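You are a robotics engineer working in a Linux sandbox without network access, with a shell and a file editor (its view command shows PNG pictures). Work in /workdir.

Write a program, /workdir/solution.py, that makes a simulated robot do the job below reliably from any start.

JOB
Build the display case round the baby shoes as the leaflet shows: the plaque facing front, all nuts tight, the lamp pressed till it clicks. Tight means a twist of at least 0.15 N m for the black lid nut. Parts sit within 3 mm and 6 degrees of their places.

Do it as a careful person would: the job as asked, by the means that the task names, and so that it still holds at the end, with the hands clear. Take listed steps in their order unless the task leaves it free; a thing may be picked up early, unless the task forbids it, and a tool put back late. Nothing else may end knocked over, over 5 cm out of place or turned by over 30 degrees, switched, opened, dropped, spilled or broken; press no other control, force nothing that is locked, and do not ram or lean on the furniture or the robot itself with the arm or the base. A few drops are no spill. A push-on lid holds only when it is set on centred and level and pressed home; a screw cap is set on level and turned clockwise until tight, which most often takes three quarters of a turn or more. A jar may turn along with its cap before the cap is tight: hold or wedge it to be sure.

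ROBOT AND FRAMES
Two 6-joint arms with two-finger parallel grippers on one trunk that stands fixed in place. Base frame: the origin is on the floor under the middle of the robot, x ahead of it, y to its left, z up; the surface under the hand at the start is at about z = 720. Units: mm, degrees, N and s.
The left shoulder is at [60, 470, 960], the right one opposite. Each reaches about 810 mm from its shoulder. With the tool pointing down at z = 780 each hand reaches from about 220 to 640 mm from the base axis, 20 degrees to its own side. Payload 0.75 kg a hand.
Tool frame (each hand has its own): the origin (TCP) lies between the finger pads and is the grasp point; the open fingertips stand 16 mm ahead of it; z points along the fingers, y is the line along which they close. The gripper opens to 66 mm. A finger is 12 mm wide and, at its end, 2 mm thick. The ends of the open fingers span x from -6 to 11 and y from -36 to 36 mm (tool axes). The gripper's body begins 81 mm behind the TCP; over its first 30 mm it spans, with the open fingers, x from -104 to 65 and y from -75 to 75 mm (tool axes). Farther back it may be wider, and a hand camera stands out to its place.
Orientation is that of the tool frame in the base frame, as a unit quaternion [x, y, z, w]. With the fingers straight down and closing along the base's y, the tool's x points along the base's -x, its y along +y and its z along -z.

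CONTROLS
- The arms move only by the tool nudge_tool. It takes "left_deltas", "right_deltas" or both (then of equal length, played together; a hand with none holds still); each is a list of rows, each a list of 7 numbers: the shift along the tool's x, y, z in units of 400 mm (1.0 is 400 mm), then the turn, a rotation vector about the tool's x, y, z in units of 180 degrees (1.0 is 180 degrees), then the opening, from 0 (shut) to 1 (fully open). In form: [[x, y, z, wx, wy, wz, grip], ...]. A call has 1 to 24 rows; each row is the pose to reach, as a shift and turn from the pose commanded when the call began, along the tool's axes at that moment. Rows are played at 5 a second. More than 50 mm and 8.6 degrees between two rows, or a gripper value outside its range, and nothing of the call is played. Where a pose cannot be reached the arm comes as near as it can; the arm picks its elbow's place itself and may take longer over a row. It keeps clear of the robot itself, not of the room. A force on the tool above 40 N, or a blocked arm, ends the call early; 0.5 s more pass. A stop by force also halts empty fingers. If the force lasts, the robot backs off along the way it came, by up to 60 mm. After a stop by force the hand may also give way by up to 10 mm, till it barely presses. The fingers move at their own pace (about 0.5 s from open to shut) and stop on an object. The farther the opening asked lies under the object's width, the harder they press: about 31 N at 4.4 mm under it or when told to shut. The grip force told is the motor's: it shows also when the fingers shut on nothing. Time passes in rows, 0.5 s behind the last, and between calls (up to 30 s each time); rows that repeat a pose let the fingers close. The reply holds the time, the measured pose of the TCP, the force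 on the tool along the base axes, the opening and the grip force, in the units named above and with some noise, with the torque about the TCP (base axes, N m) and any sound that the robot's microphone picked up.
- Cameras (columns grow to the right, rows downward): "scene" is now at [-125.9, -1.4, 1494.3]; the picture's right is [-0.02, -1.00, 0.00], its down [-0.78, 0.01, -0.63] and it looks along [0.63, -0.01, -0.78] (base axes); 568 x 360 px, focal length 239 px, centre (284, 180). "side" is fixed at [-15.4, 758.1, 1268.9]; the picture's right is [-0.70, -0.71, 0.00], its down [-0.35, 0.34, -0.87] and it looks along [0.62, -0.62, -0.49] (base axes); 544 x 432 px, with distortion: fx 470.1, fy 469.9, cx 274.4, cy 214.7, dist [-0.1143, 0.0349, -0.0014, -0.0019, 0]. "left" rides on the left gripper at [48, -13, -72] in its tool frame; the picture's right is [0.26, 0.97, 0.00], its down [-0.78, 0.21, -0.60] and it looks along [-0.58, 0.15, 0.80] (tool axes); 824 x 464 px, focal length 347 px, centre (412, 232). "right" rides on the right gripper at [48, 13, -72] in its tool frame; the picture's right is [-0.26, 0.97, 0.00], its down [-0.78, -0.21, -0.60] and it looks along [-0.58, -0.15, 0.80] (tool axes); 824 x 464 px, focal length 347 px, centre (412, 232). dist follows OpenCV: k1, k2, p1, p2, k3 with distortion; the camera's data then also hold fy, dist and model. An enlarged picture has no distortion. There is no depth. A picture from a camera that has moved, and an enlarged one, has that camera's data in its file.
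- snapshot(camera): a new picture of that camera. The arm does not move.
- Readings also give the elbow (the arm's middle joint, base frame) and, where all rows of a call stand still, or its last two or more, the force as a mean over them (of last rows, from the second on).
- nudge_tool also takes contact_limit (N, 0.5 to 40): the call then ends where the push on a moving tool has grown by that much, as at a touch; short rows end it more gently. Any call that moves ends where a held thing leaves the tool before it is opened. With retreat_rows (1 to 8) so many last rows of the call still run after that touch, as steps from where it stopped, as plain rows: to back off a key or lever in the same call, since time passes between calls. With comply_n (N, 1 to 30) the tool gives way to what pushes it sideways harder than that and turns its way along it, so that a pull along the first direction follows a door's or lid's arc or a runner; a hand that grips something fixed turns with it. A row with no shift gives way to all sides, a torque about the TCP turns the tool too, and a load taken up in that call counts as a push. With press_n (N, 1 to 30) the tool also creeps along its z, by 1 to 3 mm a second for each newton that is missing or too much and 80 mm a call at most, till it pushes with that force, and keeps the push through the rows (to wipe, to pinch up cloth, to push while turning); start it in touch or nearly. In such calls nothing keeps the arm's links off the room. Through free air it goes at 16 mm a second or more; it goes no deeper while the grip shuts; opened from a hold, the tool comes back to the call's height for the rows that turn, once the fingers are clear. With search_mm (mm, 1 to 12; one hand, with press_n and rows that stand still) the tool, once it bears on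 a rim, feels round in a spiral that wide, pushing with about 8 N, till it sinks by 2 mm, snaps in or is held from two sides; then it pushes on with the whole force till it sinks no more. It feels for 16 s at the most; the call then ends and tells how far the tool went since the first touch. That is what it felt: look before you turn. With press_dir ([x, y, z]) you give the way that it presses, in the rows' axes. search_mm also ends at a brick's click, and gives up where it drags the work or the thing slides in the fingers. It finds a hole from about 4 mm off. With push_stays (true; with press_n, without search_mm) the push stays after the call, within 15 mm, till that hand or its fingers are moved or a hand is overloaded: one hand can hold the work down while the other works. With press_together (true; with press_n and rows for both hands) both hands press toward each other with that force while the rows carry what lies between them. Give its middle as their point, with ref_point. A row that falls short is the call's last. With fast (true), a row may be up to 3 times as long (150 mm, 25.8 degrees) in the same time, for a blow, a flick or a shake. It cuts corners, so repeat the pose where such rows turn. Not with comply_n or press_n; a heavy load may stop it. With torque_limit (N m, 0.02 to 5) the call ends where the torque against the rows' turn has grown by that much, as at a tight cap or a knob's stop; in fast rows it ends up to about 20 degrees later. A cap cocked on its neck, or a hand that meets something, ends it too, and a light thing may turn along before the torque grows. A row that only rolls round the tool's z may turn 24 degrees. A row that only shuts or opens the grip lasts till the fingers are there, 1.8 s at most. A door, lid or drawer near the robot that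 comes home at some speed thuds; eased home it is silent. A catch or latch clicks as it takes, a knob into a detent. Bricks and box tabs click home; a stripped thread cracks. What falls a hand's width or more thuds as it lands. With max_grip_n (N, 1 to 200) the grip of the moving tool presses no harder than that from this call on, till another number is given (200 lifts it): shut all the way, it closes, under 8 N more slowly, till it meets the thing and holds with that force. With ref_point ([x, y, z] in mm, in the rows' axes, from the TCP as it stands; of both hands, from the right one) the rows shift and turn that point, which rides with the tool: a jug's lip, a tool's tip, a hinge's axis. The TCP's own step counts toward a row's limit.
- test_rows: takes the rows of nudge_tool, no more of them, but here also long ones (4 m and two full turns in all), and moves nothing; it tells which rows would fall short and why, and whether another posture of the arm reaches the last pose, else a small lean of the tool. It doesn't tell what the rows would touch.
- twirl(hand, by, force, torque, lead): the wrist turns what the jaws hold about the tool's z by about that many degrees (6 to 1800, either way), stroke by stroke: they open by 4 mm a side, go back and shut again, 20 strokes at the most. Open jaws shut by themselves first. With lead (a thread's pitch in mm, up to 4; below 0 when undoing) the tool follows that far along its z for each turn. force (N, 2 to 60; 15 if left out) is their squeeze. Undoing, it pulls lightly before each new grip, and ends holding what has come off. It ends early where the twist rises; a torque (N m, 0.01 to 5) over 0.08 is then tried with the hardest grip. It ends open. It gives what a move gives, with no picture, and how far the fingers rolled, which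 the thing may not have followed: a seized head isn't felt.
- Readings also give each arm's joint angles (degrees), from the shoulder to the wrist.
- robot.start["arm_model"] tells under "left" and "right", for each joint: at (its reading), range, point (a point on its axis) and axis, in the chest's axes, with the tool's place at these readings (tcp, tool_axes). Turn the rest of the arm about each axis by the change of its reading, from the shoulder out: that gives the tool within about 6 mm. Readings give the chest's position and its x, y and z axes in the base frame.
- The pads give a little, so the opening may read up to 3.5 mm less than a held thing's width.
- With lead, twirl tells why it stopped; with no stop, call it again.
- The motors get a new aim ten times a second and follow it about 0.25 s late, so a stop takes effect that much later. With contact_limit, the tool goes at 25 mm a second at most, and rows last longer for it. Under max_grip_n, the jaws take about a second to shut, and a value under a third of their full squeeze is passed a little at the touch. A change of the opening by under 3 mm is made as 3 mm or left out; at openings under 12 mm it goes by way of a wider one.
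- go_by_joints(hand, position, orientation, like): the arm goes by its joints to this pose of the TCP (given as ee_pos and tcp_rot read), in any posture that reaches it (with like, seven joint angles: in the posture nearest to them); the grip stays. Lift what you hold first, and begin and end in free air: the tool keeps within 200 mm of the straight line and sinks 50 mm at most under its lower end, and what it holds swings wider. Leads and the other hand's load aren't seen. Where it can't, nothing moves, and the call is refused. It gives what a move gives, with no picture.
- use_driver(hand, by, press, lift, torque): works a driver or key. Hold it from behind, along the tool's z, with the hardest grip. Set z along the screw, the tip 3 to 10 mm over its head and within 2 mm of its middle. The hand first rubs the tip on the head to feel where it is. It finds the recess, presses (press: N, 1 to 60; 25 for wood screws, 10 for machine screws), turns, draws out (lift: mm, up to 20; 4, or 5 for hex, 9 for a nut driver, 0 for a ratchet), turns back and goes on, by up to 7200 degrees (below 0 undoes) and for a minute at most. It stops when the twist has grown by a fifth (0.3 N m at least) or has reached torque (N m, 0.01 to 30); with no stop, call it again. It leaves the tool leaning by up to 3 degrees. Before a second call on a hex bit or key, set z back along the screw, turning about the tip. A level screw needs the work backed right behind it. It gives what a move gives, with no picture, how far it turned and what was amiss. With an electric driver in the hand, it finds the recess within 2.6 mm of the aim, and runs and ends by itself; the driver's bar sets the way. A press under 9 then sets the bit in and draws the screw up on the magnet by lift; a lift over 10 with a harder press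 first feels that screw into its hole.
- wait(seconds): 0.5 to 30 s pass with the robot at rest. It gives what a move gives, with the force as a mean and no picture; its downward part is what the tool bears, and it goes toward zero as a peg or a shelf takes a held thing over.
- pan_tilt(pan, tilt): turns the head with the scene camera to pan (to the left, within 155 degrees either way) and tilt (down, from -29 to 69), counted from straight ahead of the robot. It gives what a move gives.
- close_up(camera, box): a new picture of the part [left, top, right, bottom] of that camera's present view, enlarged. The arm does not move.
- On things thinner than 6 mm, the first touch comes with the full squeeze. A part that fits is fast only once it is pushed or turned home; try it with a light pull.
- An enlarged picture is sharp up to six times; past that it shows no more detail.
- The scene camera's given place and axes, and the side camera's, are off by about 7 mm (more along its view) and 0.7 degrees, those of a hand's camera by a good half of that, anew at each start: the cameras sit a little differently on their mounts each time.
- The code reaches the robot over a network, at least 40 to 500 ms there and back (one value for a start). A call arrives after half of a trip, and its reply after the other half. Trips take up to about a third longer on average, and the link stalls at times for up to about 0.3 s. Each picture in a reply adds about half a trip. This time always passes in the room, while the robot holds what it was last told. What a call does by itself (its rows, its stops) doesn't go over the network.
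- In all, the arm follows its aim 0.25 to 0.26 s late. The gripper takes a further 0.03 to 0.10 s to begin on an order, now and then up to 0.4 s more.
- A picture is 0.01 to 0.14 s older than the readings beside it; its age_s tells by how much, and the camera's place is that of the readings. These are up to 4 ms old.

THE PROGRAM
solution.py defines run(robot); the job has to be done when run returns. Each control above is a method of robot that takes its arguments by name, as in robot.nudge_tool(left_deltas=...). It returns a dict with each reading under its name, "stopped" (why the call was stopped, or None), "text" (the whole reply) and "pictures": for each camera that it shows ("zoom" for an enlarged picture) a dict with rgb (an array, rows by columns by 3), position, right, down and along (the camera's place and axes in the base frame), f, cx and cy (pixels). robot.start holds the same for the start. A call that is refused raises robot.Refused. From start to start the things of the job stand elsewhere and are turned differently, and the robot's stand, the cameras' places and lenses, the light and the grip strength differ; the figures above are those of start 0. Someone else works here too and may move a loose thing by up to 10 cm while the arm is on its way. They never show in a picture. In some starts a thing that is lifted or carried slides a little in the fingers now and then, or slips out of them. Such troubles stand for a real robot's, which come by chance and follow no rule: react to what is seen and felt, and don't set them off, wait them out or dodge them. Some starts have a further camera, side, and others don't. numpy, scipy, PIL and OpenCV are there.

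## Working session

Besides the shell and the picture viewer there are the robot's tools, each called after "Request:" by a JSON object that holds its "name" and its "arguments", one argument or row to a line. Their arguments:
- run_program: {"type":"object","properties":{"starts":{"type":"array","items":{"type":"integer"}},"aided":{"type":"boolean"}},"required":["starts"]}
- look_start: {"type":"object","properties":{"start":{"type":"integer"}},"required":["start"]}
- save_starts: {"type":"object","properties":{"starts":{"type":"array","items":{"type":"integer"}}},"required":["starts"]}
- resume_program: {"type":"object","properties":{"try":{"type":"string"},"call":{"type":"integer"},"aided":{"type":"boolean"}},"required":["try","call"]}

Start 0 reads:
time_s: 0.0
left_ee_pos: [433.8, 366.5, 992.0]
left_tcp_rot: [0.0, 1.0, 0.002, -0.01]
left_force: [-0.5, -0.1, 0.1]
left_torque: [0.01, -0.01, 0.01]
left_finger_gap: 65.9
left_grip_force: 0.1
left_joint angles: [15.4, 7.4, 0.0, 93.7, 0.1, 80.1, 15.4]
left_elbow: [154.0, 444.2, 1249.9]
right_ee_pos: [337.1, -102.4, 981.3]
right_tcp_rot: [-0.003, 1.0, -0.009, -0.007]
right_force: [0.1, 0.4, 0.5]
right_torque: [-0.01, 0.0, 0.04]
right_finger_gap: 65.9
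right_grip_force: 0.0
right_joint angles: [53.0, 21.9, 0.0, 74.9, 0.0, 84.6, 52.7]
right_elbow: [161.0, -337.2, 1215.9]
chest position: [-0.0, 0.0, 960.0]
chest axes: [[1.0, 0.0, 0.0], [0.0, 1.0, 0.0], [0.0, 0.0, 1.0]]
head pan, tilt: [-1.1, 51.1]
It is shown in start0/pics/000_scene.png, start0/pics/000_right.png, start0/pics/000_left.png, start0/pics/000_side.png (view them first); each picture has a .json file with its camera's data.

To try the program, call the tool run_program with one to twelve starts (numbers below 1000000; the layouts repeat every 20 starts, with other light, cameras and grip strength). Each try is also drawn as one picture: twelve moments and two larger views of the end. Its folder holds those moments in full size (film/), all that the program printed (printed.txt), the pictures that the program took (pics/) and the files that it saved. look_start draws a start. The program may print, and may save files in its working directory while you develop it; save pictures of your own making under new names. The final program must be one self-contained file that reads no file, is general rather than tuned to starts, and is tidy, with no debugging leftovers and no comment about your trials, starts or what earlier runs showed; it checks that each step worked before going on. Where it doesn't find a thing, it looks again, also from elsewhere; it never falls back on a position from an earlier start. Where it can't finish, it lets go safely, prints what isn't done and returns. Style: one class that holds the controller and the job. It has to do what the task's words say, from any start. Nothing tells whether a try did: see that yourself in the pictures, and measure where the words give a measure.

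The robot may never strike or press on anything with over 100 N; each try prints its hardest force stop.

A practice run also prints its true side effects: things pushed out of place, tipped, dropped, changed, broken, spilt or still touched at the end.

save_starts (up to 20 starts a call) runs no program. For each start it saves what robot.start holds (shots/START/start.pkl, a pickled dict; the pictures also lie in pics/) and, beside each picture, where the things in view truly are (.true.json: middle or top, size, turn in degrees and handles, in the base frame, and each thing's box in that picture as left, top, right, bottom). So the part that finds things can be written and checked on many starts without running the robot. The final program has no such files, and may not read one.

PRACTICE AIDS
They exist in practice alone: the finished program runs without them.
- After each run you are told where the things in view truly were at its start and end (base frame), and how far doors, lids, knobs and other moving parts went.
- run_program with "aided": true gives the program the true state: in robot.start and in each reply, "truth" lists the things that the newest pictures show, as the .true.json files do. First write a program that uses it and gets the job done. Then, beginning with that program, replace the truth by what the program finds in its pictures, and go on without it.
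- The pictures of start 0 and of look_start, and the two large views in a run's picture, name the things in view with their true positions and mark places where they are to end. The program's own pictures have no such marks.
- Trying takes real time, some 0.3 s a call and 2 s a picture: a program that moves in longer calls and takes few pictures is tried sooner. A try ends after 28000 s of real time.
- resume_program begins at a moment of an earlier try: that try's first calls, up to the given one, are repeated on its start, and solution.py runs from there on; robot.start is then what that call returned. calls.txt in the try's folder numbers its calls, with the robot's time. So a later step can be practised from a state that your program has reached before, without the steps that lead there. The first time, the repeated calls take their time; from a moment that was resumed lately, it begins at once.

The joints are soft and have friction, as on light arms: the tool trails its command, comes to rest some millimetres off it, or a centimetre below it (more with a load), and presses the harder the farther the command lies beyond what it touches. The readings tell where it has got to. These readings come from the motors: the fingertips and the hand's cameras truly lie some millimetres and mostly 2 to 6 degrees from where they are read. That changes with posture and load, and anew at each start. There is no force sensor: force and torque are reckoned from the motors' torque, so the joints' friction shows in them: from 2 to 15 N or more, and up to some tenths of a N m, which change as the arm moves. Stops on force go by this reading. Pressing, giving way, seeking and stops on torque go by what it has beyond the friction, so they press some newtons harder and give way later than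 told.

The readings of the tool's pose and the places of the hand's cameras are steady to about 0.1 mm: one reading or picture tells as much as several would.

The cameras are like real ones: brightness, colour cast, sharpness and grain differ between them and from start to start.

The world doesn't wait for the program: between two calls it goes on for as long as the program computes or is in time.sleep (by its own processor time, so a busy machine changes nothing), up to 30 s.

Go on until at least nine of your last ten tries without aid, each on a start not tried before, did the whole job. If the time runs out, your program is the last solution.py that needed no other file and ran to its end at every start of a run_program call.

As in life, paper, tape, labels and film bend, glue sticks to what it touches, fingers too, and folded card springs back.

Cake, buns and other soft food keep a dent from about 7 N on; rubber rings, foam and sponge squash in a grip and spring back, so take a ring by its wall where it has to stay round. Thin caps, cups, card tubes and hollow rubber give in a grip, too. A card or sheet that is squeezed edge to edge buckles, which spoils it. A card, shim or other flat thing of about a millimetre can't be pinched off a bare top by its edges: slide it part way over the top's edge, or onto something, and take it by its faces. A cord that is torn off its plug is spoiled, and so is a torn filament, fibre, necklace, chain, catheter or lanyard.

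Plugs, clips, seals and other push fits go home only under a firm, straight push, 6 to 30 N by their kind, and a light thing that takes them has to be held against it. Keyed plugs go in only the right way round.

```bash
cd /workdir; ls -laR . | head -50; nproc; free -g; python3 -c "import cv2, numpy, scipy; print(cv2.__version__, numpy.__version__, scipy.__version__)"; python3 --version
```

```text
.:
total 16
drwxr-xr-x  4 agent agent 4096 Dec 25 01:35 .
drwxr-xr-x 22 root  root  4096 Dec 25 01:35 ..
drwxr-xr-x  2 agent agent 4096 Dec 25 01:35 pics
drwxr-xr-x  3 agent agent 4096 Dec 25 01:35 start0

./pics:
total 8
drwxr-xr-x 2 agent agent 4096 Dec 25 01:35 .
drwxr-xr-x 4 agent agent 4096 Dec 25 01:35 ..

./start0:
total 12
drwxr-xr-x 3 agent agent 4096 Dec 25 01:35 .
drwxr-xr-x 4 agent agent 4096 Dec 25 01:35 ..
drwxr-xr-x 2 agent agent 4096 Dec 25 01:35 pics

./start0/pics:
total 1692
drwxr-xr-x 2 agent agent   4096 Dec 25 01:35 .
drwxr-xr-x 3 agent agent   4096 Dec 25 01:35 ..
-rw-r--r-- 1 agent agent    196 Jan  1  1970 000_left.json
-rw-r--r-- 1 agent agent 532795 Jan  1  1970 000_left.png
-rw-r--r-- 1 agent agent    194 Jan  1  1970 000_right.json
-rw-r--r-- 1 agent agent 475486 Jan  1  1970 000_right.png
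-rw-r--r-- 1 agent agent    197 Jan  1  1970 000_scene.json
-rw-r--r-- 1 agent agent 282345 Jan  1  1970 000_scene.png
-rw-r--r-- 1 agent agent    277 Jan  1  1970 000_side.json
-rw-r--r-- 1 agent agent 406923 Jan  1  1970 000_side.png
2
               total        used        free      shared  buff/cache   available
Mem:               3           0           3           0           0           3
Swap:              0           0           0
4.12.0 2.3.5 1.16.1
Python 3.13.15
```

View /workdir/start0/pics/000_scene.png

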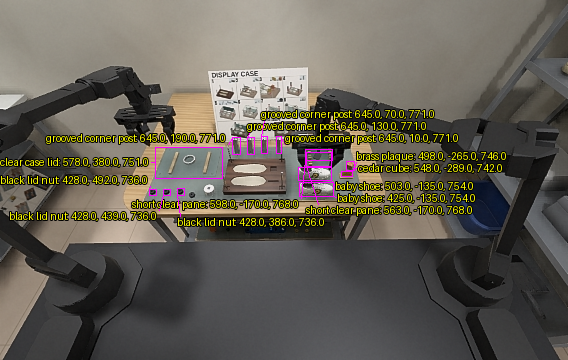

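View /workdir/start0/pics/000_right.png

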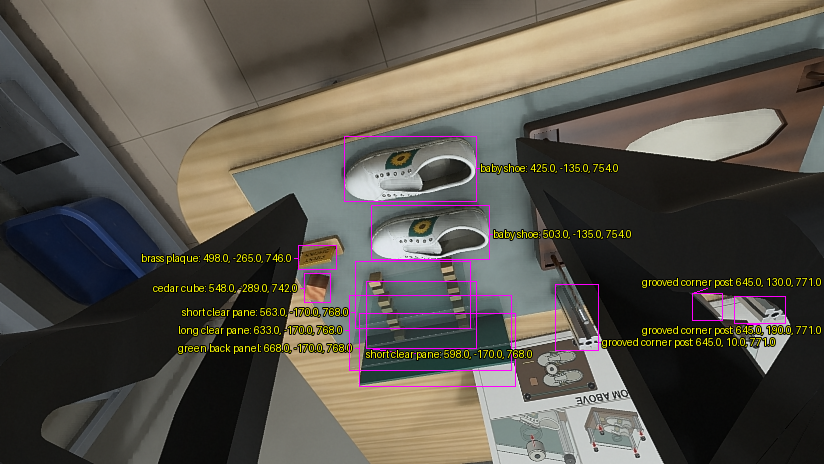

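View /workdir/start0/pics/000_left.png

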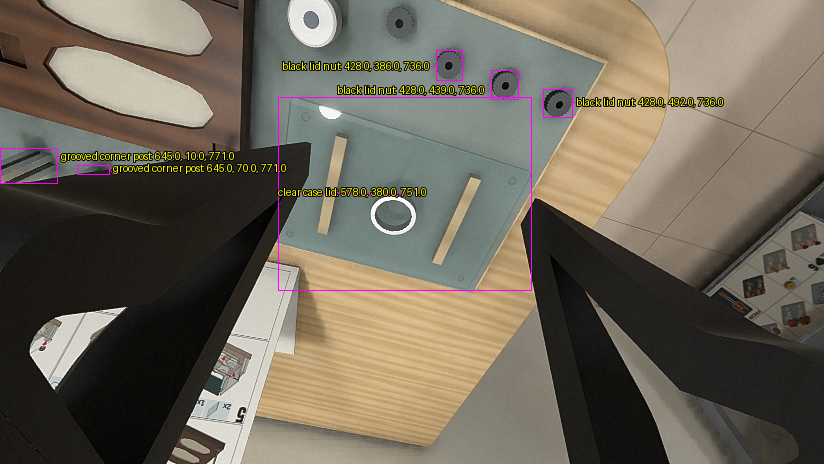

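View /workdir/start0/pics/000_side.png

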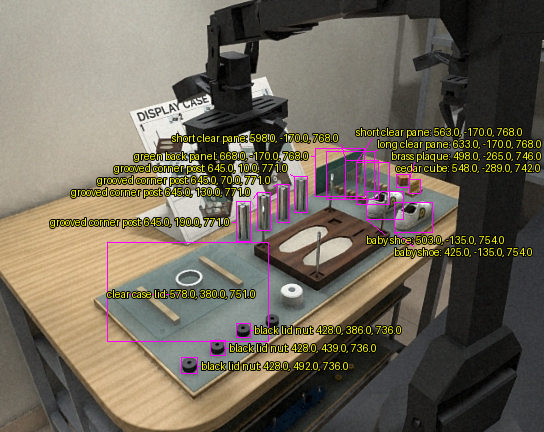

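```bash
cd /workdir; cat start0/pics/*.json; cat > solution.py <<'EOF'
import numpy as np
from PIL import Image
def run(robot):
    print(robot.start.keys())
    print(robot.start['text'])
    print(robot.start['arm_model'])
    print(robot.start.get('truth'))
    r = robot.close_up(camera='scene', box=[200,60,320,150])
    print(r['text'])
    print({k:(v if k!='rgb' else v.shape) for k,v in r['pictures']['zoom'].items()})
    r = robot.close_up(camera='scene', box=[205,65,265,105])
    r = robot.close_up(camera='scene', box=[255,65,315,105])
    r = robot.close_up(camera='scene', box=[205,95,265,135])
    r = robot.close_up(camera='scene', box=[255,95,315,135])
    r = robot.close_up(camera='scene', box=[215,130,315,200])
    r = robot.close_up(camera='scene', box=[140,135,235,205])
    r = robot.close_up(camera='scene', box=[285,135,380,205])
    r = robot.close_up(camera='side', box=[240,190,380,300])
    r = robot.close_up(camera='side', box=[300,130,450,250])
    r = robot.close_up(camera='side', box=[100,230,320,400])
EOF
```

```text
{"position": [386.8, 353.6, 1064.5], "right": [-0.2577, 0.9662, 0.0083], "down": [0.7876, 0.2051, 0.5811], "along": [0.5598, 0.1562, -0.8138], "f": 346.7, "cx": 412.0, "cy": 232.0, "age_s": 0.038}{"position": [289.6, -88.9, 1054.5], "right": [0.25, 0.968, -0.0222], "down": [0.7857, -0.1894, 0.589], "along": [0.5659, -0.1647, -0.8078], "f": 346.7, "cx": 412.0, "cy": 232.0, "age_s": 0.045}{"position": [-125.9, -1.4, 1494.3], "right": [-0.0184, -0.9998, 0.0], "down": [-0.7786, 0.0144, -0.6273], "along": [0.6272, -0.0116, -0.7787], "f": 239.2, "cx": 284.0, "cy": 180.0, "age_s": 0.024}{"position": [-15.4, 758.1, 1268.9], "right": [-0.7043, -0.7099, 0.0], "down": [-0.3453, 0.3426, -0.8737], "along": [0.6203, -0.6153, -0.4864], "f": 470.1,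 "cx": 274.4, "cy": 214.7, "fy": 469.9, "dist": [-0.1143, 0.0349, -0.0014, -0.0019, 0], "model": "radial", "age_s": 0.051}
```

Request:
{"name": "run_program", "arguments": {
  "starts": [0],
  "aided": true
}}

```text
start 0: the program ran to its end; ended at 4 s after 11 calls; force stops 0; side effects: none; picture: runs/001_start0/film.png
truly, at the start (base frame, mm): baby shoe middle [503.0, -135.0, 754.0], turned -90.0 degrees; baby shoe middle [425.0, -135.0, 754.0], turned -90.0 degrees; cedar cube middle [548.0, -289.0, 742.0], turned 58.0 degrees; brass plaque middle [498.0, -265.0, 746.0], turned -90.0 degrees; grooved corner post middle [645.0, 190.0, 771.0], turned -90.0 degrees; grooved corner post middle [645.0, 130.0, 771.0], turned -90.0 degrees; grooved corner post middle [645.0, 70.0, 771.0], turned -90.0 degrees; grooved corner post middle [645.0, 10.0, 771.0], turned -90.0 degrees; green back panel middle [668.0, -170.0, 768.0], turned -90.0 degrees; long clear pane middle [633.0, -170.0, 768.0], turned -90.0 degrees; short clear pane middle [598.0, -170.0, 768.0], turned -90.0 degrees; short clear pane middle [563.0, -170.0, 768.0], turned -90.0 degrees; clear case lid middle [578.0, 380.0, 751.0], turned -90.0 degrees; black lid nut middle [428.0, 492.0, 736.0], turned -90.0 degrees; black lid nut middle [428.0, 439.0, 736.0], turned -90.0 degrees; black lid nut middle [428.0, 386.0, 736.0], turned -90.0 degrees
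truly, at the end (base frame, mm): baby shoe middle [503.0, -135.0, 754.0], turned -90.0 degrees; baby shoe middle [425.0, -135.0, 754.0], turned -90.0 degrees; cedar cube middle [548.0, -289.0, 742.0], turned 58.0 degrees; brass plaque middle [498.0, -265.0, 746.0], turned -90.0 degrees; grooved corner post middle [645.0, 190.0, 771.0], turned -90.0 degrees; grooved corner post middle [645.0, 130.0, 771.0], turned -90.0 degrees; grooved corner post middle [645.0, 70.0, 771.0], turned -90.0 degrees; grooved corner post middle [645.0, 10.0, 771.0], turned -90.0 degrees; green back panel middle [668.0, -170.0, 768.0], turned -90.0 degrees; long clear pane middle [633.0, -170.0, 768.0], turned -90.0 degrees; short clear pane middle [598.0, -170.0, 768.0], turned -90.0 degrees; short clear pane middle [563.0, -170.0, 768.0], turned -90.0 degrees; clear case lid middle [578.0, 380.0, 751.0], turned -90.0 degrees; black lid nut middle [428.0, 492.0, 736.0], turned -90.0 degrees; black lid nut middle [428.0, 439.0, 736.0], turned -90.0 degrees; black lid nut middle [428.0, 386.0, 736.0], turned -90.0 degrees
]}, {'name': 'baby shoe', 'centre': [425.0, -135.0, 754.0], 'size': [131.0, 47.0, 47.0], 'yaw': -90.0, 'tilt': 0, 'foot_top_z': [730.0, 778.0]}, {'name': 'cedar cube', 'centre': [548.0, -289.0, 742.0], 'size': [24.0, 24.0, 24.0], 'yaw': 58.0, 'tilt': 0, 'foot_top_z': [730.0, 754.0]}, {'name': 'brass plaque', 'centre': [498.0, -265.0, 746.0], 'size': [40.0, 4.0, 32.0], 'yaw': -90.0, 'tilt': 0, 'foot_top_z': [730.0, 762.0]}, {'name': 'grooved corner post', 'centre': [645.0, 190.0, 771.0], 'size': [20.0, 20.0, 81.0], 'yaw': -90.0, 'tilt': 0, 'foot_top_z': [730.0, 811.0]}, {'name': 'grooved corner post', 'centre': [645.0, 130.0, 771.0], 'size': [20.0, 20.0, 81.0], 'yaw': -90.0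, 'tilt': 0, 'foot_top_z': [730.0, 811.0]}, {'name': 'grooved corner post', 'centre': [645.0, 70.0, 771.0], 'size': [20.0, 20.0, 81.0], 'yaw': -90.0, 'tilt': 0, 'foot_top_z': [730.0, 811.0]}, {'name': 'grooved corner post', 'centre': [645.0, 10.0, 771.0], 'size': [20.0, 20.0, 81.0], 'yaw': -90.0, 'tilt': 0, 'foot_top_z': [730.0, 811.0]}, {'name': 'green back panel', 'centre': [668.0, -170.0, 768.0], 'size': [197.0, 4.0, 75.0], 'yaw': -90.0, 'tilt': 0, 'foot_top_z': [730.0, 805.0]}, {'name': 'long clear pane', 'centre': [633.0, -170.0, 768.0], 'size': [197.0, 4.0, 75.0], 'yaw': -90.0, 'tilt': 0, 'foot_top_z': [730.0, 805.0]}, {'name': 'short clear pane', 'centre': [598.0, -170.0, 768.0], 'size': [127.0, 4.0, 75.0], 'yaw': -90.0, 'tilt': 0, 'foot_top_z': [730.0, 805.0]}, {'name': 'short clear pane', 'centre': [563.0, -170.0, 768.0], 'size': [127.0, 4.0, 75.0], 'yaw': -90.0, 'tilt': 0, 'foot_top_z': [730.0, 805.0]}, {'name': 'clear case lid', 'centre': [578.0, 380.0, 751.0], 'size': [240.0, 170.0, 17.0], 'yaw': -90.0, 'tilt': 0, 'foot_top_z': [742.0, 759.0]}, {'name': 'black lid nut', 'centre': [428.0, 492.0, 736.0], 'size': [22.0, 21.0, 11.0], 'yaw': -90.0, 'tilt': 0, 'foot_top_z': [730.0, 741.0]}, {'name': 'black lid nut', 'centre': [428.0, 439.0, 736.0], 'size': [22.0, 21.0, 11.0], 'yaw': -90.0, 'tilt': 0, 'foot_top_z': [730.0, 741.0]}, {'name': 'black lid nut', 'centre': [428.0, 386.0, 736.0], 'size': [22.0, 21.0, 11.0], 'yaw': -90.0, 'tilt': 0, 'foot_top_z': [730.0, 741.0]}]
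4.00 times; it has an f, cx and cy of its own
{'position': array([-1.2590e+02, -1.4000e+00,  1.4943e+03]), 'right': array([-0.0184, -0.9998,  0.    ]), 'down': array([-0.7786,  0.0144, -0.6273]), 'along': array([ 0.6272, -0.0116, -0.7787]), 'f': 956.8, 'cx': 380.0, 'cy': 480.0, 'age_s': 0.037, 'rgb': (360, 568, 3)}
```

Request:
{"name": "save_starts", "arguments": {
  "starts": [0,1,2,3,4,5,6,7,8,9,10,11,12,13,14,15,16,17,18,19]
}}

```text
shots/0: start.pkl, pics/000_scene.true.json, pics/000_right.true.json, pics/000_left.true.json, pics/000_side.true.json
shots/1: start.pkl, pics/000_scene.true.json, pics/000_right.true.json, pics/000_left.true.json, pics/000_side.true.json
shots/2: start.pkl, pics/000_scene.true.json, pics/000_right.true.json, pics/000_left.true.json, pics/000_side.true.json
shots/3: start.pkl, pics/000_scene.true.json, pics/000_right.true.json, pics/000_left.true.json, pics/000_side.true.json
shots/4: start.pkl, pics/000_scene.true.json, pics/000_right.true.json, pics/000_left.true.json, pics/000_side.true.json
shots/5: start.pkl, pics/000_scene.true.json, pics/000_right.true.json, pics/000_left.true.json, pics/000_side.true.json
shots/6: start.pkl, pics/000_scene.true.json, pics/000_right.true.json, pics/000_left.true.json, pics/000_side.true.json
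shots/7: start.pkl, pics/000_scene.true.json, pics/000_right.true.json, pics/000_left.true.json, pics/000_side.true.json
shots/8: start.pkl, pics/000_scene.true.json, pics/000_right.true.json, pics/000_left.true.json, pics/000_side.true.json
shots/9: start.pkl, pics/000_scene.true.json, pics/000_right.true.json, pics/000_left.true.json, pics/000_side.true.json
shots/10: start.pkl, pics/000_scene.true.json, pics/000_right.true.json, pics/000_left.true.json, pics/000_side.true.json
shots/11: start.pkl, pics/000_scene.true.json, pics/000_right.true.json, pics/000_left.true.json, pics/000_side.true.json
shots/12: start.pkl, pics/000_scene.true.json, pics/000_right.true.json, pics/000_left.true.json, pics/000_side.true.json
shots/13: start.pkl, pics/000_scene.true.json, pics/000_right.true.json, pics/000_left.true.json, pics/000_side.true.json
shots/14: start.pkl, pics/000_scene.true.json, pics/000_right.true.json, pics/000_left.true.json, pics/000_side.true.json
shots/15: start.pkl, pics/000_scene.true.json, pics/000_right.true.json, pics/000_left.true.json, pics/000_side.true.json
shots/16: start.pkl, pics/000_scene.true.json, pics/000_right.true.json, pics/000_left.true.json, pics/000_side.true.json
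shots/17: start.pkl, pics/000_scene.true.json, pics/000_right.true.json, pics/000_left.true.json, pics/000_side.true.json
shots/18: start.pkl, pics/000_scene.true.json, pics/000_right.true.json, pics/000_left.true.json, pics/000_side.true.json
shots/19: start.pkl, pics/000_scene.true.json, pics/000_right.true.json, pics/000_left.true.json, pics/000_side.true.json
```

```bash
cd /workdir; ls -R runs/001_start0 | head -80; head -c 5000 runs/001_start0/printed.txt; cat runs/001_start0/calls.txt
```

```text
runs/001_start0:
calls.txt
film
film.png
pics
printed.txt
solution.py

runs/001_start0/film:
00_0s.png
01_0s.png
02_0s.png
03_0s.png
04_0s.png
05_0s.png
06_4s.png
07_4s.png
08_4s.png
09_4s.png
10_4s.png
11_4s.png

runs/001_start0/pics:
000_left.json
000_left.png
000_right.json
000_right.png
000_scene.json
000_scene.png
000_side.json
000_side.png
001_zoom.json
001_zoom.png
002_zoom.json
002_zoom.png
003_zoom.json
003_zoom.png
004_zoom.json
004_zoom.png
005_zoom.json
005_zoom.png
006_zoom.json
006_zoom.png
007_zoom.json
007_zoom.png
008_zoom.json
008_zoom.png
009_zoom.json
009_zoom.png
010_zoom.json
010_zoom.png
011_zoom.json
011_zoom.png
dict_keys(['stopped', 'text', 'time_s', 'left_ee_pos', 'left_tcp_rot', 'left_force', 'left_torque', 'left_finger_gap', 'left_grip_force', 'left_joint angles', 'left_elbow', 'right_ee_pos', 'right_tcp_rot', 'right_force', 'right_torque', 'right_finger_gap', 'right_grip_force', 'right_joint angles', 'right_elbow', 'chest position', 'chest axes', 'head pan, tilt', 'truth', 'pictures', 'arm_model'])
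time_s: 0.0
left_ee_pos: [433.8, 366.5, 992.0]
left_tcp_rot: [0.0, 1.0, 0.002, -0.01]
left_force: [-0.5, -0.1, 0.1]
left_torque: [0.01, -0.01, 0.01]
left_finger_gap: 65.9
left_grip_force: 0.1
left_joint angles: [15.4, 7.4, 0.0, 93.7, 0.1, 80.1, 15.4]
left_elbow: [154.0, 444.2, 1249.9]
right_ee_pos: [337.1, -102.4, 981.3]
right_tcp_rot: [-0.003, 1.0, -0.009, -0.007]
right_force: [0.1, 0.4, 0.5]
right_torque: [-0.01, 0.0, 0.04]
right_finger_gap: 65.9
right_grip_force: 0.0
right_joint angles: [53.0, 21.9, 0.0, 74.9, 0.0, 84.6, 52.7]
right_elbow: [161.0, -337.2, 1215.9]
chest position: [-0.0, 0.0, 960.0]
chest axes: [[1.0, 0.0, 0.0], [0.0, 1.0, 0.0], [0.0, 0.0, 1.0]]
head pan, tilt: [-1.1, 51.1]
{'left': {'at': [15.44, 7.43, 0.0, 93.72, 0.1, 80.06, 15.4], 'range': [[-175.0, 175.0], [-104.0, 70.0], [0.0, 0.0], [2.0, 178.0], [-175.0, 175.0], [-105.0, 126.0], [-175.0, 175.0]], 'point': [[60.0, 470.0, -48.1], [60.0, 470.0, 0.0], [60.0, 470.0, 0.0], [154.3, 443.9, 289.8], [343.5, 391.7, 251.1], [438.0, 365.6, 231.7], [435.8, 366.0, 127.0]], 'axis': [[0.0, 0.0, -1.0], [0.2663, 0.9639, 0.0], [0.0, 0.0, 0.0], [0.2663, 0.9639, 0.0], [-0.9457, 0.2613, 0.1934], [0.266, 0.964, -0.0017], [0.021, -0.004, 0.9998]], 'slides': [False, False, False, False, False, False, False], 'tcp': [433.9, 366.4, 32.0], 'tool_axes': [[-0.9998, -0.0004, 0.0202], [-0.0003, 1.0, 0.004], [-0.0202, 0.004, -0.9998]]}, 'right': {'at': [52.98, 21.86, 0.0, 74.86, 0.04, 84.61, 52.67], 'range': [[-175.0, 175.0], [-104.0, 70.0], [0.0, 0.0], [2.0, 178.0], [-175.0, 175.0], [-105.0, 126.0], [-175.0, 175.0]], 'point': [[60.0, -470.0, -48.0], [60.0, -470.0, 0.0], [60.0, -470.0, 0.0], [160.5, -336.7, 256.2], [280.1, -178.1, 232.8], [339.9, -98.8, 221.1], [338.4, -100.7, 116.4]], 'axis': [[0.0, 0.0, 1.0], [-0.7985, 0.602, 0.0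], [0.0, 0.0, 0.0], [-0.7985, 0.602, 0.0], [0.5979, 0.793, -0.1171], [-0.7984, 0.6021, 0.0007], [-0.0146, -0.0182, -0.9997]], 'slides': [False, False, False, False, False, False, False], 'tcp': [337.1, -102.4, 21.4], 'tool_axes': [[-0.9999, -0.0045, 0.0139], [-0.0047, 0.9998, -0.0181], [-0.0138, -0.0182, -0.9997]]}}
[{'name': 'baby shoe', 'centre': [503.0, -135.0, 754.0], 'size': [131.0, 47.0, 47.0], 'yaw': -90.0, 'tilt': 0, 'foot_top_z': [730.0, 778.0]}, {'name': 'baby shoe', 'centre': [425.0, -135.0, 754.0], 'size': [131.0, 47.0, 47.0], 'yaw': -90.0, 'tilt': 0, 'foot_top_z': [730.0, 778.0]}, {'name': 'cedar cube', 'centre': [548.0, -289.0, 742.0], 'size': [24.0, 24.0, 24.0], 'yaw': 58.0, 'tilt': 0, 'foot_top_z': [730.0, 754.0]}, {'name': 'brass plaque', 'centre': [498.0, -265.0, 746.0], 'size': [40.0, 4.0, 32.0], 'yaw': -90.0, 'tilt': 0, 'foot_top_z': [730.0, 762.0]}, {'name': 'grooved corner post', 'centre': [645.0, 190.0, 771.0], 'size': [20.0, 20.0, 81.0], 'yaw': -90.0, 'tilt': 0, 'foot_top_z': [730.0, 811.0]}, {'name': 'grooved corner post', 'centre': [645.0, 130.0, 771.0], 'size': [20.0, 20.0, 81.0], 'yaw': -90.0, 'tilt': 0, 'foot_top_z': [730.0, 811.0]}, {'name': 'grooved corner post', 'centre': [645.0, 70.0, 771.0], 'size': [20.0, 20.0, 81.0], 'yaw': -90.0, 'tilt': 0, 'foot_top_z': [730.0, 811.0]}, {'name': 'grooved corner post', 'centre': [645.0, 10.0, 771.0], 'size': [20.0, 20.0, 81.0], 'yaw': -90.0, 'tilt': 0, 'foot_top_z': [730.0, 811.0]}, {'name': 'green back panel', 'centre': [668.0, -170.0, 768.0], 'size': [197.0, 4.0, 75.0], 'yaw': -90.0, 'tilt': 0, 'foot_top_z': [730.0, 805.0]}, {'name': 'long clear pane', 'centre': [633.0, -170.0, 768.0], 'size': [197.0, 4.0, 75.0], 'yaw': -90.0, 'tilt': 0, 'foot_top_z': [730.0, 805.0]}, {'name': 'short clear pane', 'centre':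 [598.0, -170.0, 768.0], 'size': [127.0, 4.0, 75.0], 'yaw': -90.0, 'tilt': 0, 'foot_top_z': [730.0, 805.0]}, {'name': 'short clear pane', 'centre': [563.0, -170.0, 768.0], 'size': [127.0, 4.0, 75.0], 'yaw': -90.0, 'tilt': 0, 'foot_top_z': [730.0, 805.0]}, {'name': 'clear case lid', 'centre': [578.0, 380.0, 751.0], 'size': [240.0, 170.0, 17.0], 'yaw': -90.0, 'tilt': 0, 'foot_top_z': [742.0, 759.0]}, {'name': 'black lid nut', 'centre': [428.0, 492.0, 736.0], 'size': [22.0, 21.0, 11.0], 'yaw': -90.0, 'tilt': 0, 'foot_top_z': [730.0, 741.0]}, {'name': 'black lid nut', 'centre': [428.0, 439.0, 736.0], 'size': [22.0, 21.0, 11.0], 'yaw': -90.0, 'tilt': 0, 'foot_top_z': [730.0, 741.0]}, {'name': 'black lid nut', 'centre': [428.0, 386.0, 736.0], 'size': [22.0, 21.0, 11.0], 'yaw': -90.0, 'tilt': 0, 'foot_top_z': [730.0, 741.0]}]
4.00 times; it has an f, cx and cy of its own
{'position': array([-1.2590e+02, -1.4000e+00,  1.4943e+03]), 'right': array([-0.0184, -0.9998,  0.    ]), 'down': 1 0.2 s close_up
2 0.5 s close_up
3 0.9 s close_up
4 1.2 s close_up
5 1.6 s close_up
6 1.9 s close_up
7 2.3 s close_up
8 2.6 s close_up
9 3.0 s close_up
10 3.4 s close_up
11 3.7 s close_up
```

View /workdir/runs/001_start0/film.png

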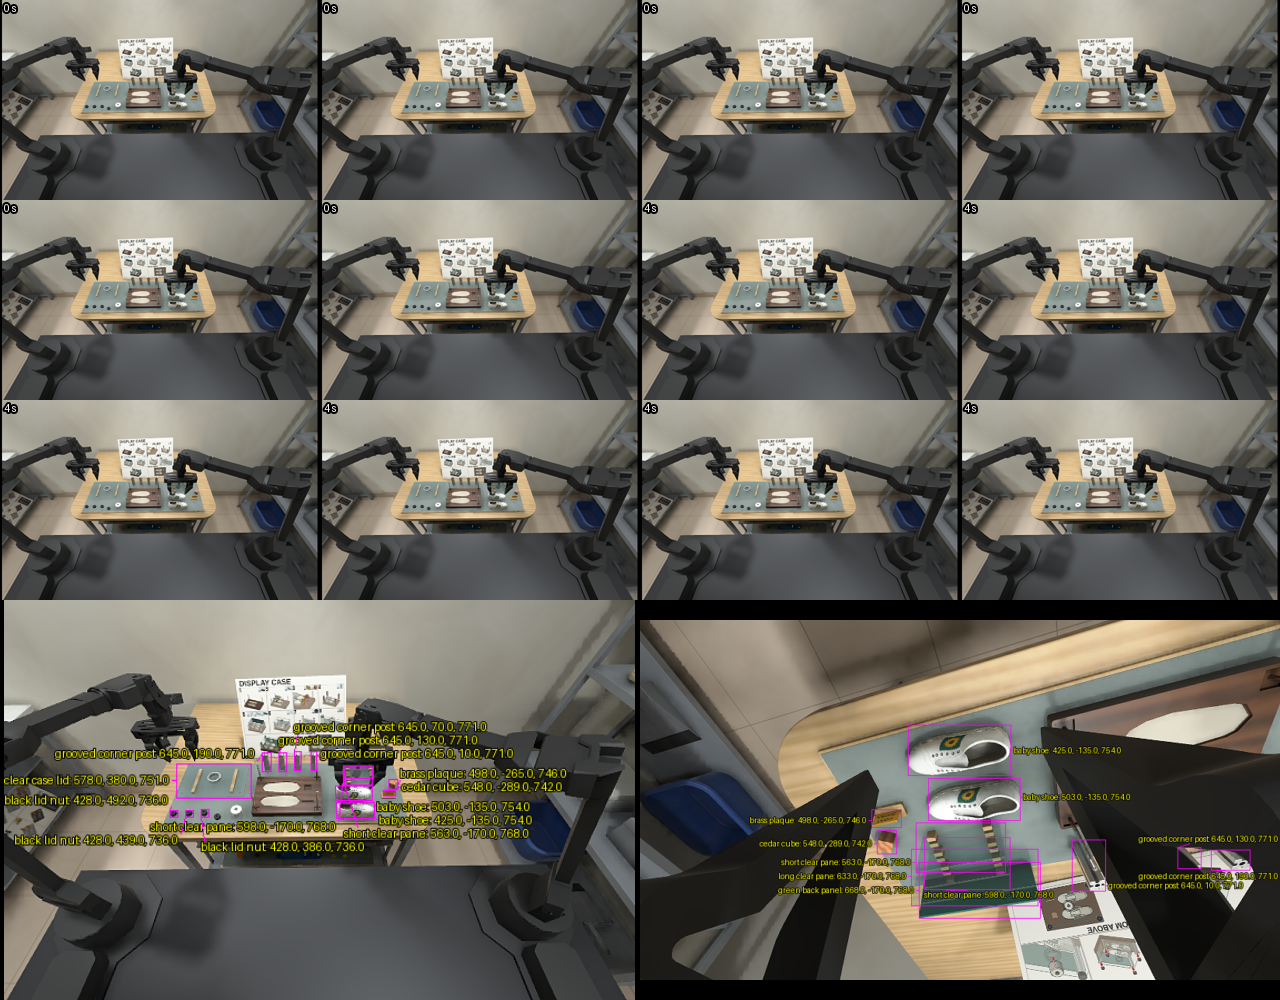

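```bash
cd /workdir; cat > mont.py <<'EOF'
import sys
from PIL import Image, ImageDraw
def mont(files, out, cols=2, scale=1.0):
    ims=[Image.open(f).convert('RGB') for f in files]
    ims=[i.resize((int(i.width*scale),int(i.height*scale)),Image.LANCZOS) if scale!=1 else i for i in ims]
    w=max(i.width for i in ims);h=max(i.height for i in ims)
    rows=(len(ims)+cols-1)//cols
    M=Image.new('RGB',(w*cols,h*rows))
    d=ImageDraw.Draw(M)
    for k,i in enumerate(ims):
        M.paste(i,((k%cols)*w,(k//cols)*h))
        d.text(((k%cols)*w+3,(k//cols)*h+3),'/'.join(files[k].split('/')[-3:]),fill=(255,255,0))
    M.save(out)
if __name__=='__main__':
    mont(sys.argv[4:],sys.argv[1],int(sys.argv[2]),float(sys.argv[3]))
EOF
P=runs/001_start0/pics; python3 mont.py /tmp/a.png 2 1.4 $P/00[2-5]_zoom.png; python3 mont.py /tmp/b.png 3 1.1 $P/00[6-9]_zoom.png $P/01[01]_zoom.png
```

```text
(no output)
```

View /tmp/a.png

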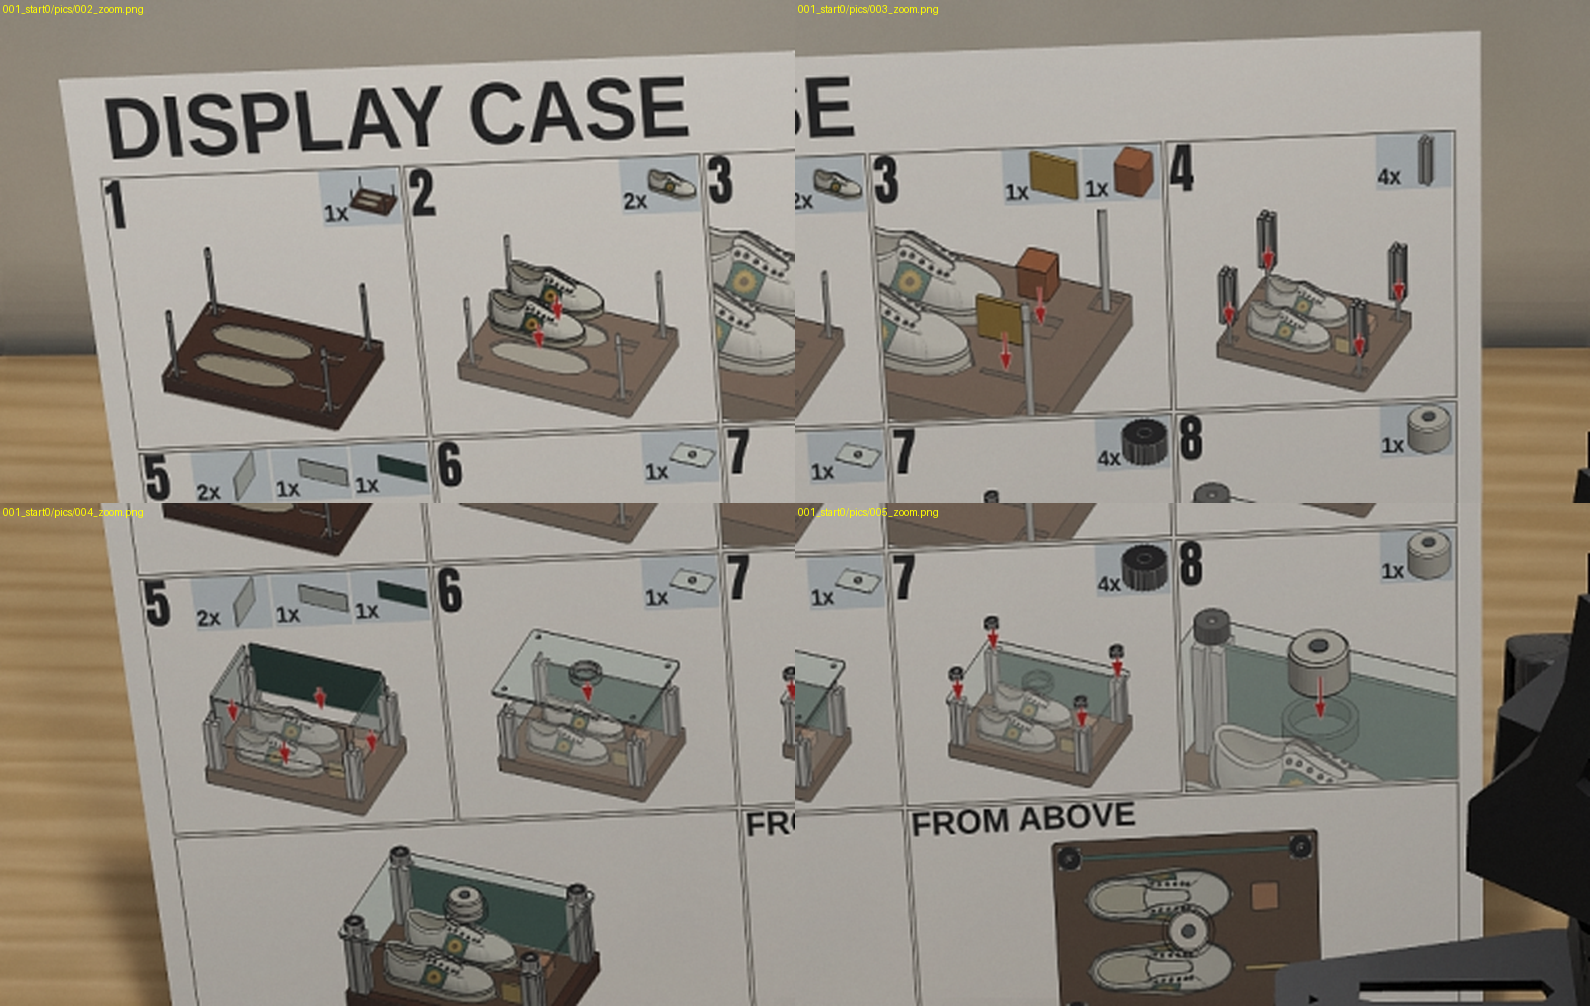

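View /tmp/b.png

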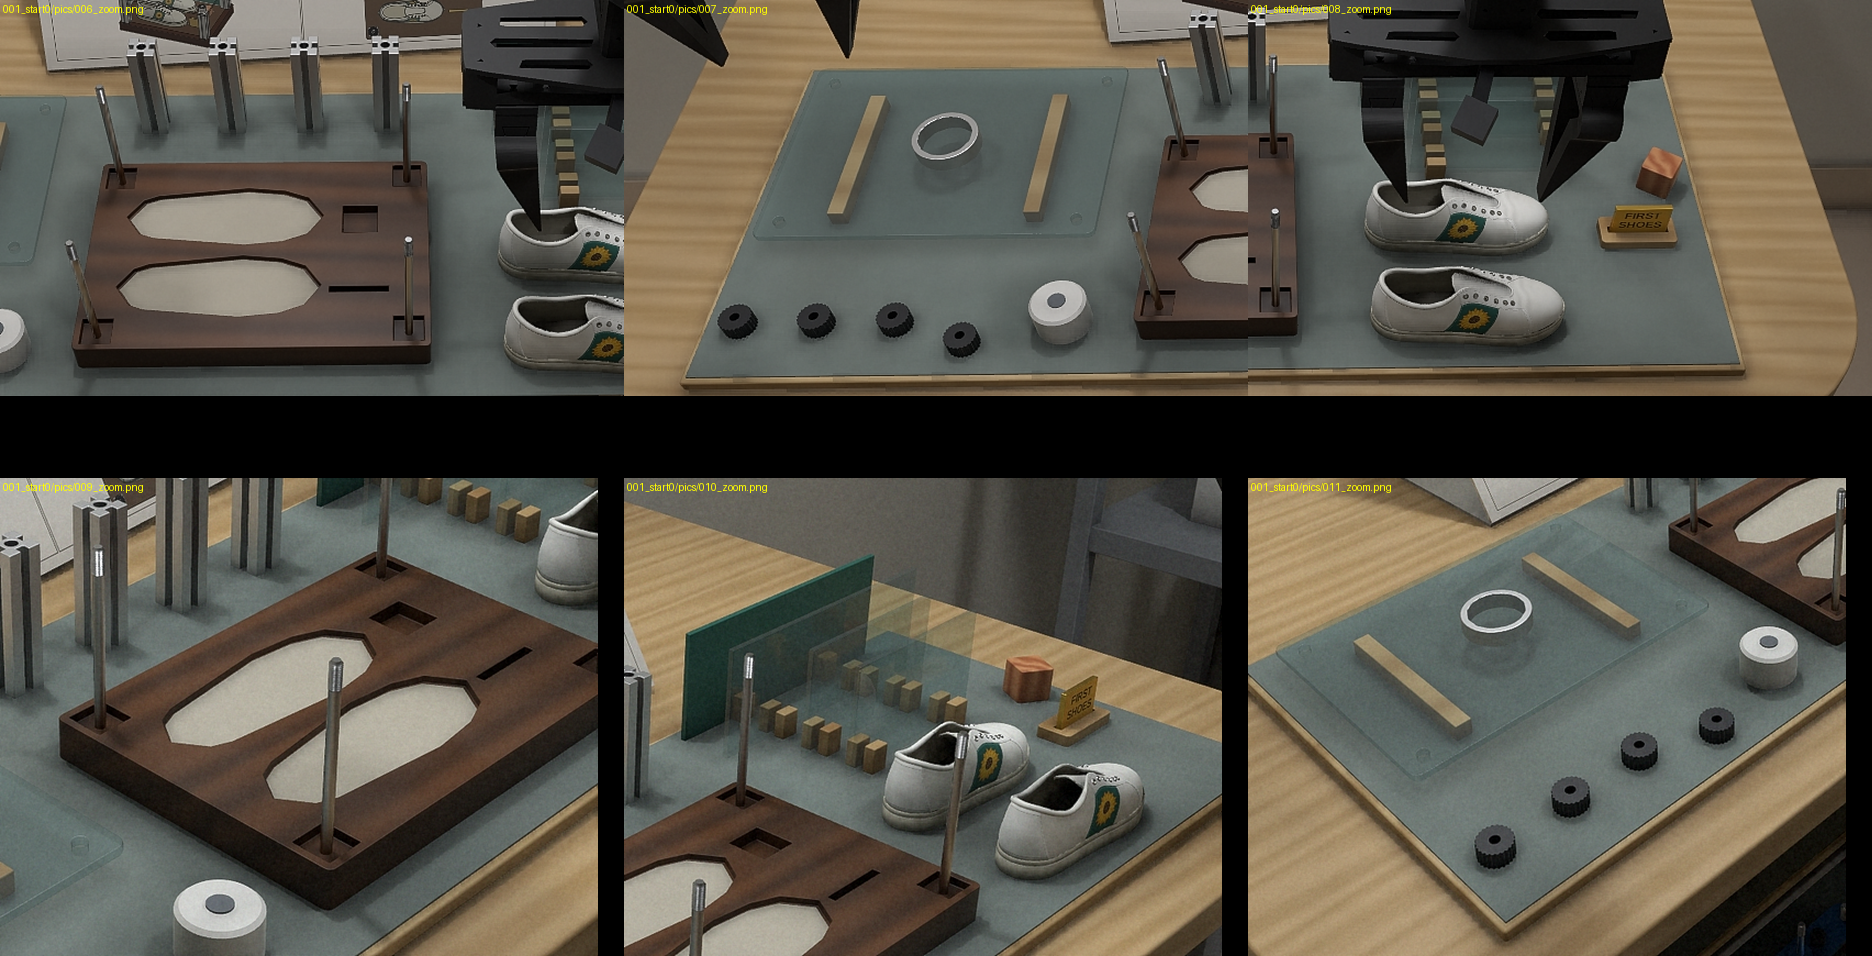

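```bash
cd /workdir; python3 mont.py /tmp/a.png 3 1.1 shots/{0,1,2,3,4,5,6,7,8,9,10,11}/pics/000_scene.png; ls shots/*/pics | grep -c side.png; cat shots/1/pics/000_scene.true.json | head -c 3000; python3 - <<'EOF'
import pickle,json,glob
for s in range(20):
    d=pickle.load(open(f'shots/{s}/start.pkl','rb'))
    print(s, d['left_ee_pos'], d['right_ee_pos'], d['chest position'], d['head pan, tilt'], list(d['pictures']), d['pictures']['scene']['position'], d['pictures']['scene']['f'],d['pictures']['left']['f'],d['pictures']['right']['f'],d['pictures']['left']['rgb'].shape,d['pictures']['scene']['rgb'].shape)
EOF
```

```text
20
{"time_s": 0.0, "things": [{"name": "baby shoe", "centre": [353.0, -335.0, 754.0], "size": [131.0, 47.0, 47.0], "yaw": -90.0, "tilt": 0, "foot_top_z": [730.0, 778.0], "box": [310, 122, 342, 138]}, {"name": "baby shoe", "centre": [275.0, -335.0, 754.0], "size": [131.0, 47.0, 47.0], "yaw": -90.0, "tilt": 0, "foot_top_z": [730.0, 778.0], "box": [317, 138, 350, 154]}, {"name": "cedar cube", "centre": [312.0, -487.0, 742.0], "size": [24.0, 24.0, 24.0], "yaw": -80.0, "tilt": 0, "foot_top_z": [730.0, 754.0], "box": [361, 125, 370, 134]}, {"name": "brass plaque", "centre": [348.0, -465.0, 746.0], "size": [40.0, 4.0, 32.0], "yaw": -90.0, "tilt": 0, "foot_top_z": [730.0, 762.0], "box": [352, 119, 363, 126]}, {"name": "grooved corner post", "centre": [495.0, -10.0, 771.0], "size": [20.0, 20.0, 81.0], "yaw": -90.0, "tilt": 0, "foot_top_z": [730.0, 811.0], "box": [233, 106, 243, 124]}, {"name": "grooved corner post", "centre": [495.0, -70.0, 771.0], "size": [20.0, 20.0, 81.0], "yaw": -90.0, "tilt": 0, "foot_top_z": [730.0, 811.0], "box": [249, 103, 257, 121]}, {"name": "grooved corner post", "centre": [495.0, -130.0, 771.0], "size": [20.0, 20.0, 81.0], "yaw":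 -90.0, "tilt": 0, "foot_top_z": [730.0, 811.0], "box": [264, 100, 271, 118]}, {"name": "grooved corner post", "centre": [495.0, -190.0, 771.0], "size": [20.0, 20.0, 81.0], "yaw": -90.0, "tilt": 0, "foot_top_z": [730.0, 811.0], "box": [279, 97, 285, 115]}, {"name": "green back panel", "centre": [518.0, -370.0, 768.0], "size": [197.0, 4.0, 75.0], "yaw": -90.0, "tilt": 0, "foot_top_z": [730.0, 805.0], "box": [299, 82, 346, 105]}, {"name": "long clear pane", "centre": [483.0, -370.0, 768.0], "size": [197.0, 4.0, 75.0], "yaw": -90.0, "tilt": 0, "foot_top_z": [730.0, 805.0], "box": [301, 89, 348, 111]}, {"name": "short clear pane", "centre": [448.0, -370.0, 768.0], "size": [127.0, 4.0, 75.0], "yaw": -90.0, "tilt": 0, "foot_top_z": [730.0, 805.0], "box": [311, 96, 344, 116]}, {"name": "short clear pane", "centre": [413.0, -370.0, 768.0], "size": [127.0, 4.0, 75.0], "yaw": -90.0, "tilt": 0, "foot_top_z": [730.0, 805.0], "box": [314, 102, 347, 120]}, {"name": "clear case lid", "centre": [428.0, 180.0, 751.0], "size": [240.0, 170.0, 17.0], "yaw": -90.0, "tilt": 0, "foot_top_z": [742.0, 759.0], "box": [161, 121, 228, 169]}, {"name": "black lid nut", "centre": [278.0, 292.0, 736.0], "size": [22.0, 21.0, 11.0], "yaw": -90.0, "tilt": 0, "foot_top_z": [730.0, 741.0], "box": [164, 183, 172, 190]}, {"name": "black lid nut", "centre": [278.0, 239.0, 736.0], "size": [22.0, 21.0, 11.0], "yaw": -90.0, "tilt": 0, "foot_top_z": [730.0, 741.0], "box": [180, 180, 187, 186]}, {"name": "black lid nut", "centre": [278.0, 186.0, 736.0], "size": [22.0, 21.0, 11.0], "yaw": -90.0, "tilt": 0, "foot_top_z": [730.0, 741.0], "box": [194, 176, 201, 183]}]}0 [433.8, 366.5, 992.0] [337.1, -102.4, 981.3] [-0.0, 0.0, 960.0] [-1.1, 51.1] ['scene', 'right', 'left', 'side'] [-1.2590e+02 -1.4000e+00  1.4943e+03] 239.2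 346.7 346.7 (464, 824, 3) (360, 568, 3)
1 [343.8, 80.2, 1015.4] [411.0, -318.2, 1052.1] [0.0, 0.1, 960.0] [-15.7, 65.4] ['scene', 'right', 'left', 'side'] [-145.8  -17.1 1476.1] 223.6 346.7 346.7 (464, 824, 3) (360, 568, 3)
2 [393.6, 297.2, 1019.6] [282.5, -58.5, 1063.1] [-0.1, -0.0, 960.0] [3.9, 50.7] ['scene', 'right', 'left', 'side'] [-125.7    5.5 1494.8] 214.1 346.7 346.7 (464, 824, 3) (360, 568, 3)
3 [373.6, 187.0, 982.3] [317.2, -155.7, 1066.6] [-0.0, -0.0, 960.1] [4.7, 42.3] ['scene', 'right', 'left', 'side'] [-117.9    7.2 1507.4] 259.3 346.7 346.7 (464, 824, 3) (360, 568, 3)
4 [316.7, 158.2, 1033.9] [390.6, -143.2, 944.2] [0.2, 0.0, 960.1] [6.0, 60.4] ['scene', 'right', 'left', 'side'] [-137.1    7.4 1482.1] 253.7 346.7 346.7 (464, 824, 3) (360, 568, 3)
5 [374.3, 186.7, 1018.2] [393.1, -136.7, 972.9] [-0.2, 0.0, 959.9] [5.7, 58.1] ['scene', 'right', 'left', 'side'] [-134.3    7.3 1484.8] 229.5 346.7 346.7 (464, 824, 3) (360, 568, 3)
6 [342.5, 87.2, 1033.7] [379.2, -173.2, 997.6] [-0.2, 0.2, 960.2] [-2.8, 49.8] ['scene', 'right', 'left', 'side'] [-124.6   -4.1 1496.1] 280.3 346.7 346.7 (464, 824, 3) (360, 568, 3)
7 [345.3, 235.5, 1049.7] [396.2, -126.9, 968.9] [-0.0, 0.1, 959.9] [-6.6, 58.3] ['scene', 'right', 'left', 'side'] [-134.6   -8.4 1484.7] 214.0 346.7 346.7 (464, 824, 3) (360, 568, 3)
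8 [319.1, 152.6, 1038.3] [322.8, -144.0, 1046.4] [-0.0, -0.0, 960.0] [-3.1, 42.5] ['scene', 'right', 'left', 'side'] [-117.9   -4.7 1507.1] 212.5 346.7 346.7 (464, 824, 3) (360, 568, 3)
9 [361.7, 209.7, 1033.8] [339.5, -94.5, 1024.1] [-0.1, 0.2, 960.0] [6.7, 64.8] ['scene', 'right', 'left', 'side'] [-143.     7.5 1476.9] 231.8 346.7 346.7 (464, 824, 3) (360, 568, 3)
10 [404.2, 291.3, 994.4] [441.9, -735.0, 930.8] [-0.1, 0.0, 960.0] [4.0, 59.4] ['scene', 'right', 'left', 'side'] [-135.6    4.9 1483.3] 219.5 346.7 346.7 (464, 824, 3) (360, 568, 3)
11 [321.3, 148.6, 1020.2] [324.0, -140.3, 1058.1] [0.0, 0.2, 960.1] [4.5, 61.6] ['scene', 'right', 'left', 'side'] [-138.5    5.4 1480.6] 294.9 346.7 346.7 (464, 824, 3) (360, 568, 3)
12 [371.5, 329.0, 1048.4] [286.2, -28.5, 1065.6] [-0.0, 0.0, 960.0] [-5.7, 54.9] ['scene', 'right', 'left', 'side'] [-130.5   -7.7 1489.1] 218.1 346.7 346.7 (464, 824, 3) (360, 568, 3)
13 [385.1, 160.8, 983.1] [322.7, -144.2, 1048.7] [0.0, -0.1, 960.0] [-5.1, 54.5] ['scene', 'right', 'left', 'side'] [-130.    -7.  1489.5] 250.6 346.7 346.7 (464, 824, 3) (360, 568, 3)
14 [347.0, 62.5, 997.1] [476.5, -348.3, 998.5] [0.0, 0.2, 959.9] [4.7, 50.3] ['scene', 'right', 'left', 'side'] [-125.4    6.6 1495.5] 213.9 346.7 346.7 (464, 824, 3) (360, 568, 3)
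15 [271.6, 100.8, 1066.7] [380.2, -172.1, 993.6] [0.2, -0.0, 960.0] [9.7, 45.7] ['scene', 'right', 'left', 'side'] [-121.7   14.5 1502.3] 274.8 346.7 346.7 (464, 824, 3) (360, 568, 3)
16 [346.3, 68.8, 985.5] [440.8, -277.5, 999.5] [-0.2, 0.1, 960.0] [0.3, 46.3] ['scene', 'right', 'left', 'side'] [-1.2110e+02  5.0000e-01  1.5013e+03] 228.2 346.7 346.7 (464, 824, 3) (360, 568, 3)
17 [313.9, 163.4, 1072.6] [330.8, -122.2, 1027.7] [0.0, 0.0, 959.8] [-0.6, 51.9] ['scene', 'right', 'left', 'side'] [-1.2670e+02 -8.0000e-01  1.4932e+03] 295.1 346.7 346.7 (464, 824, 3) (360, 568, 3)
18 [370.5, 192.5, 1014.3] [329.8, -124.0, 994.0] [0.0, -0.0, 960.2] [-4.5, 44.2] ['scene', 'right', 'left', 'side'] [-119.5   -6.9 1504.4] 242.4 346.7 346.7 (464, 824, 3) (360, 568, 3)
19 [408.5, 226.7, 995.9] [342.5, -81.3, 1014.6] [0.0, 0.1, 959.9] [-6.9, 61.0] ['scene', 'right', 'left', 'side'] [-138.    -8.4 1481.4] 248.4 346.7 346.7 (464, 824, 3) (360, 568, 3)
```

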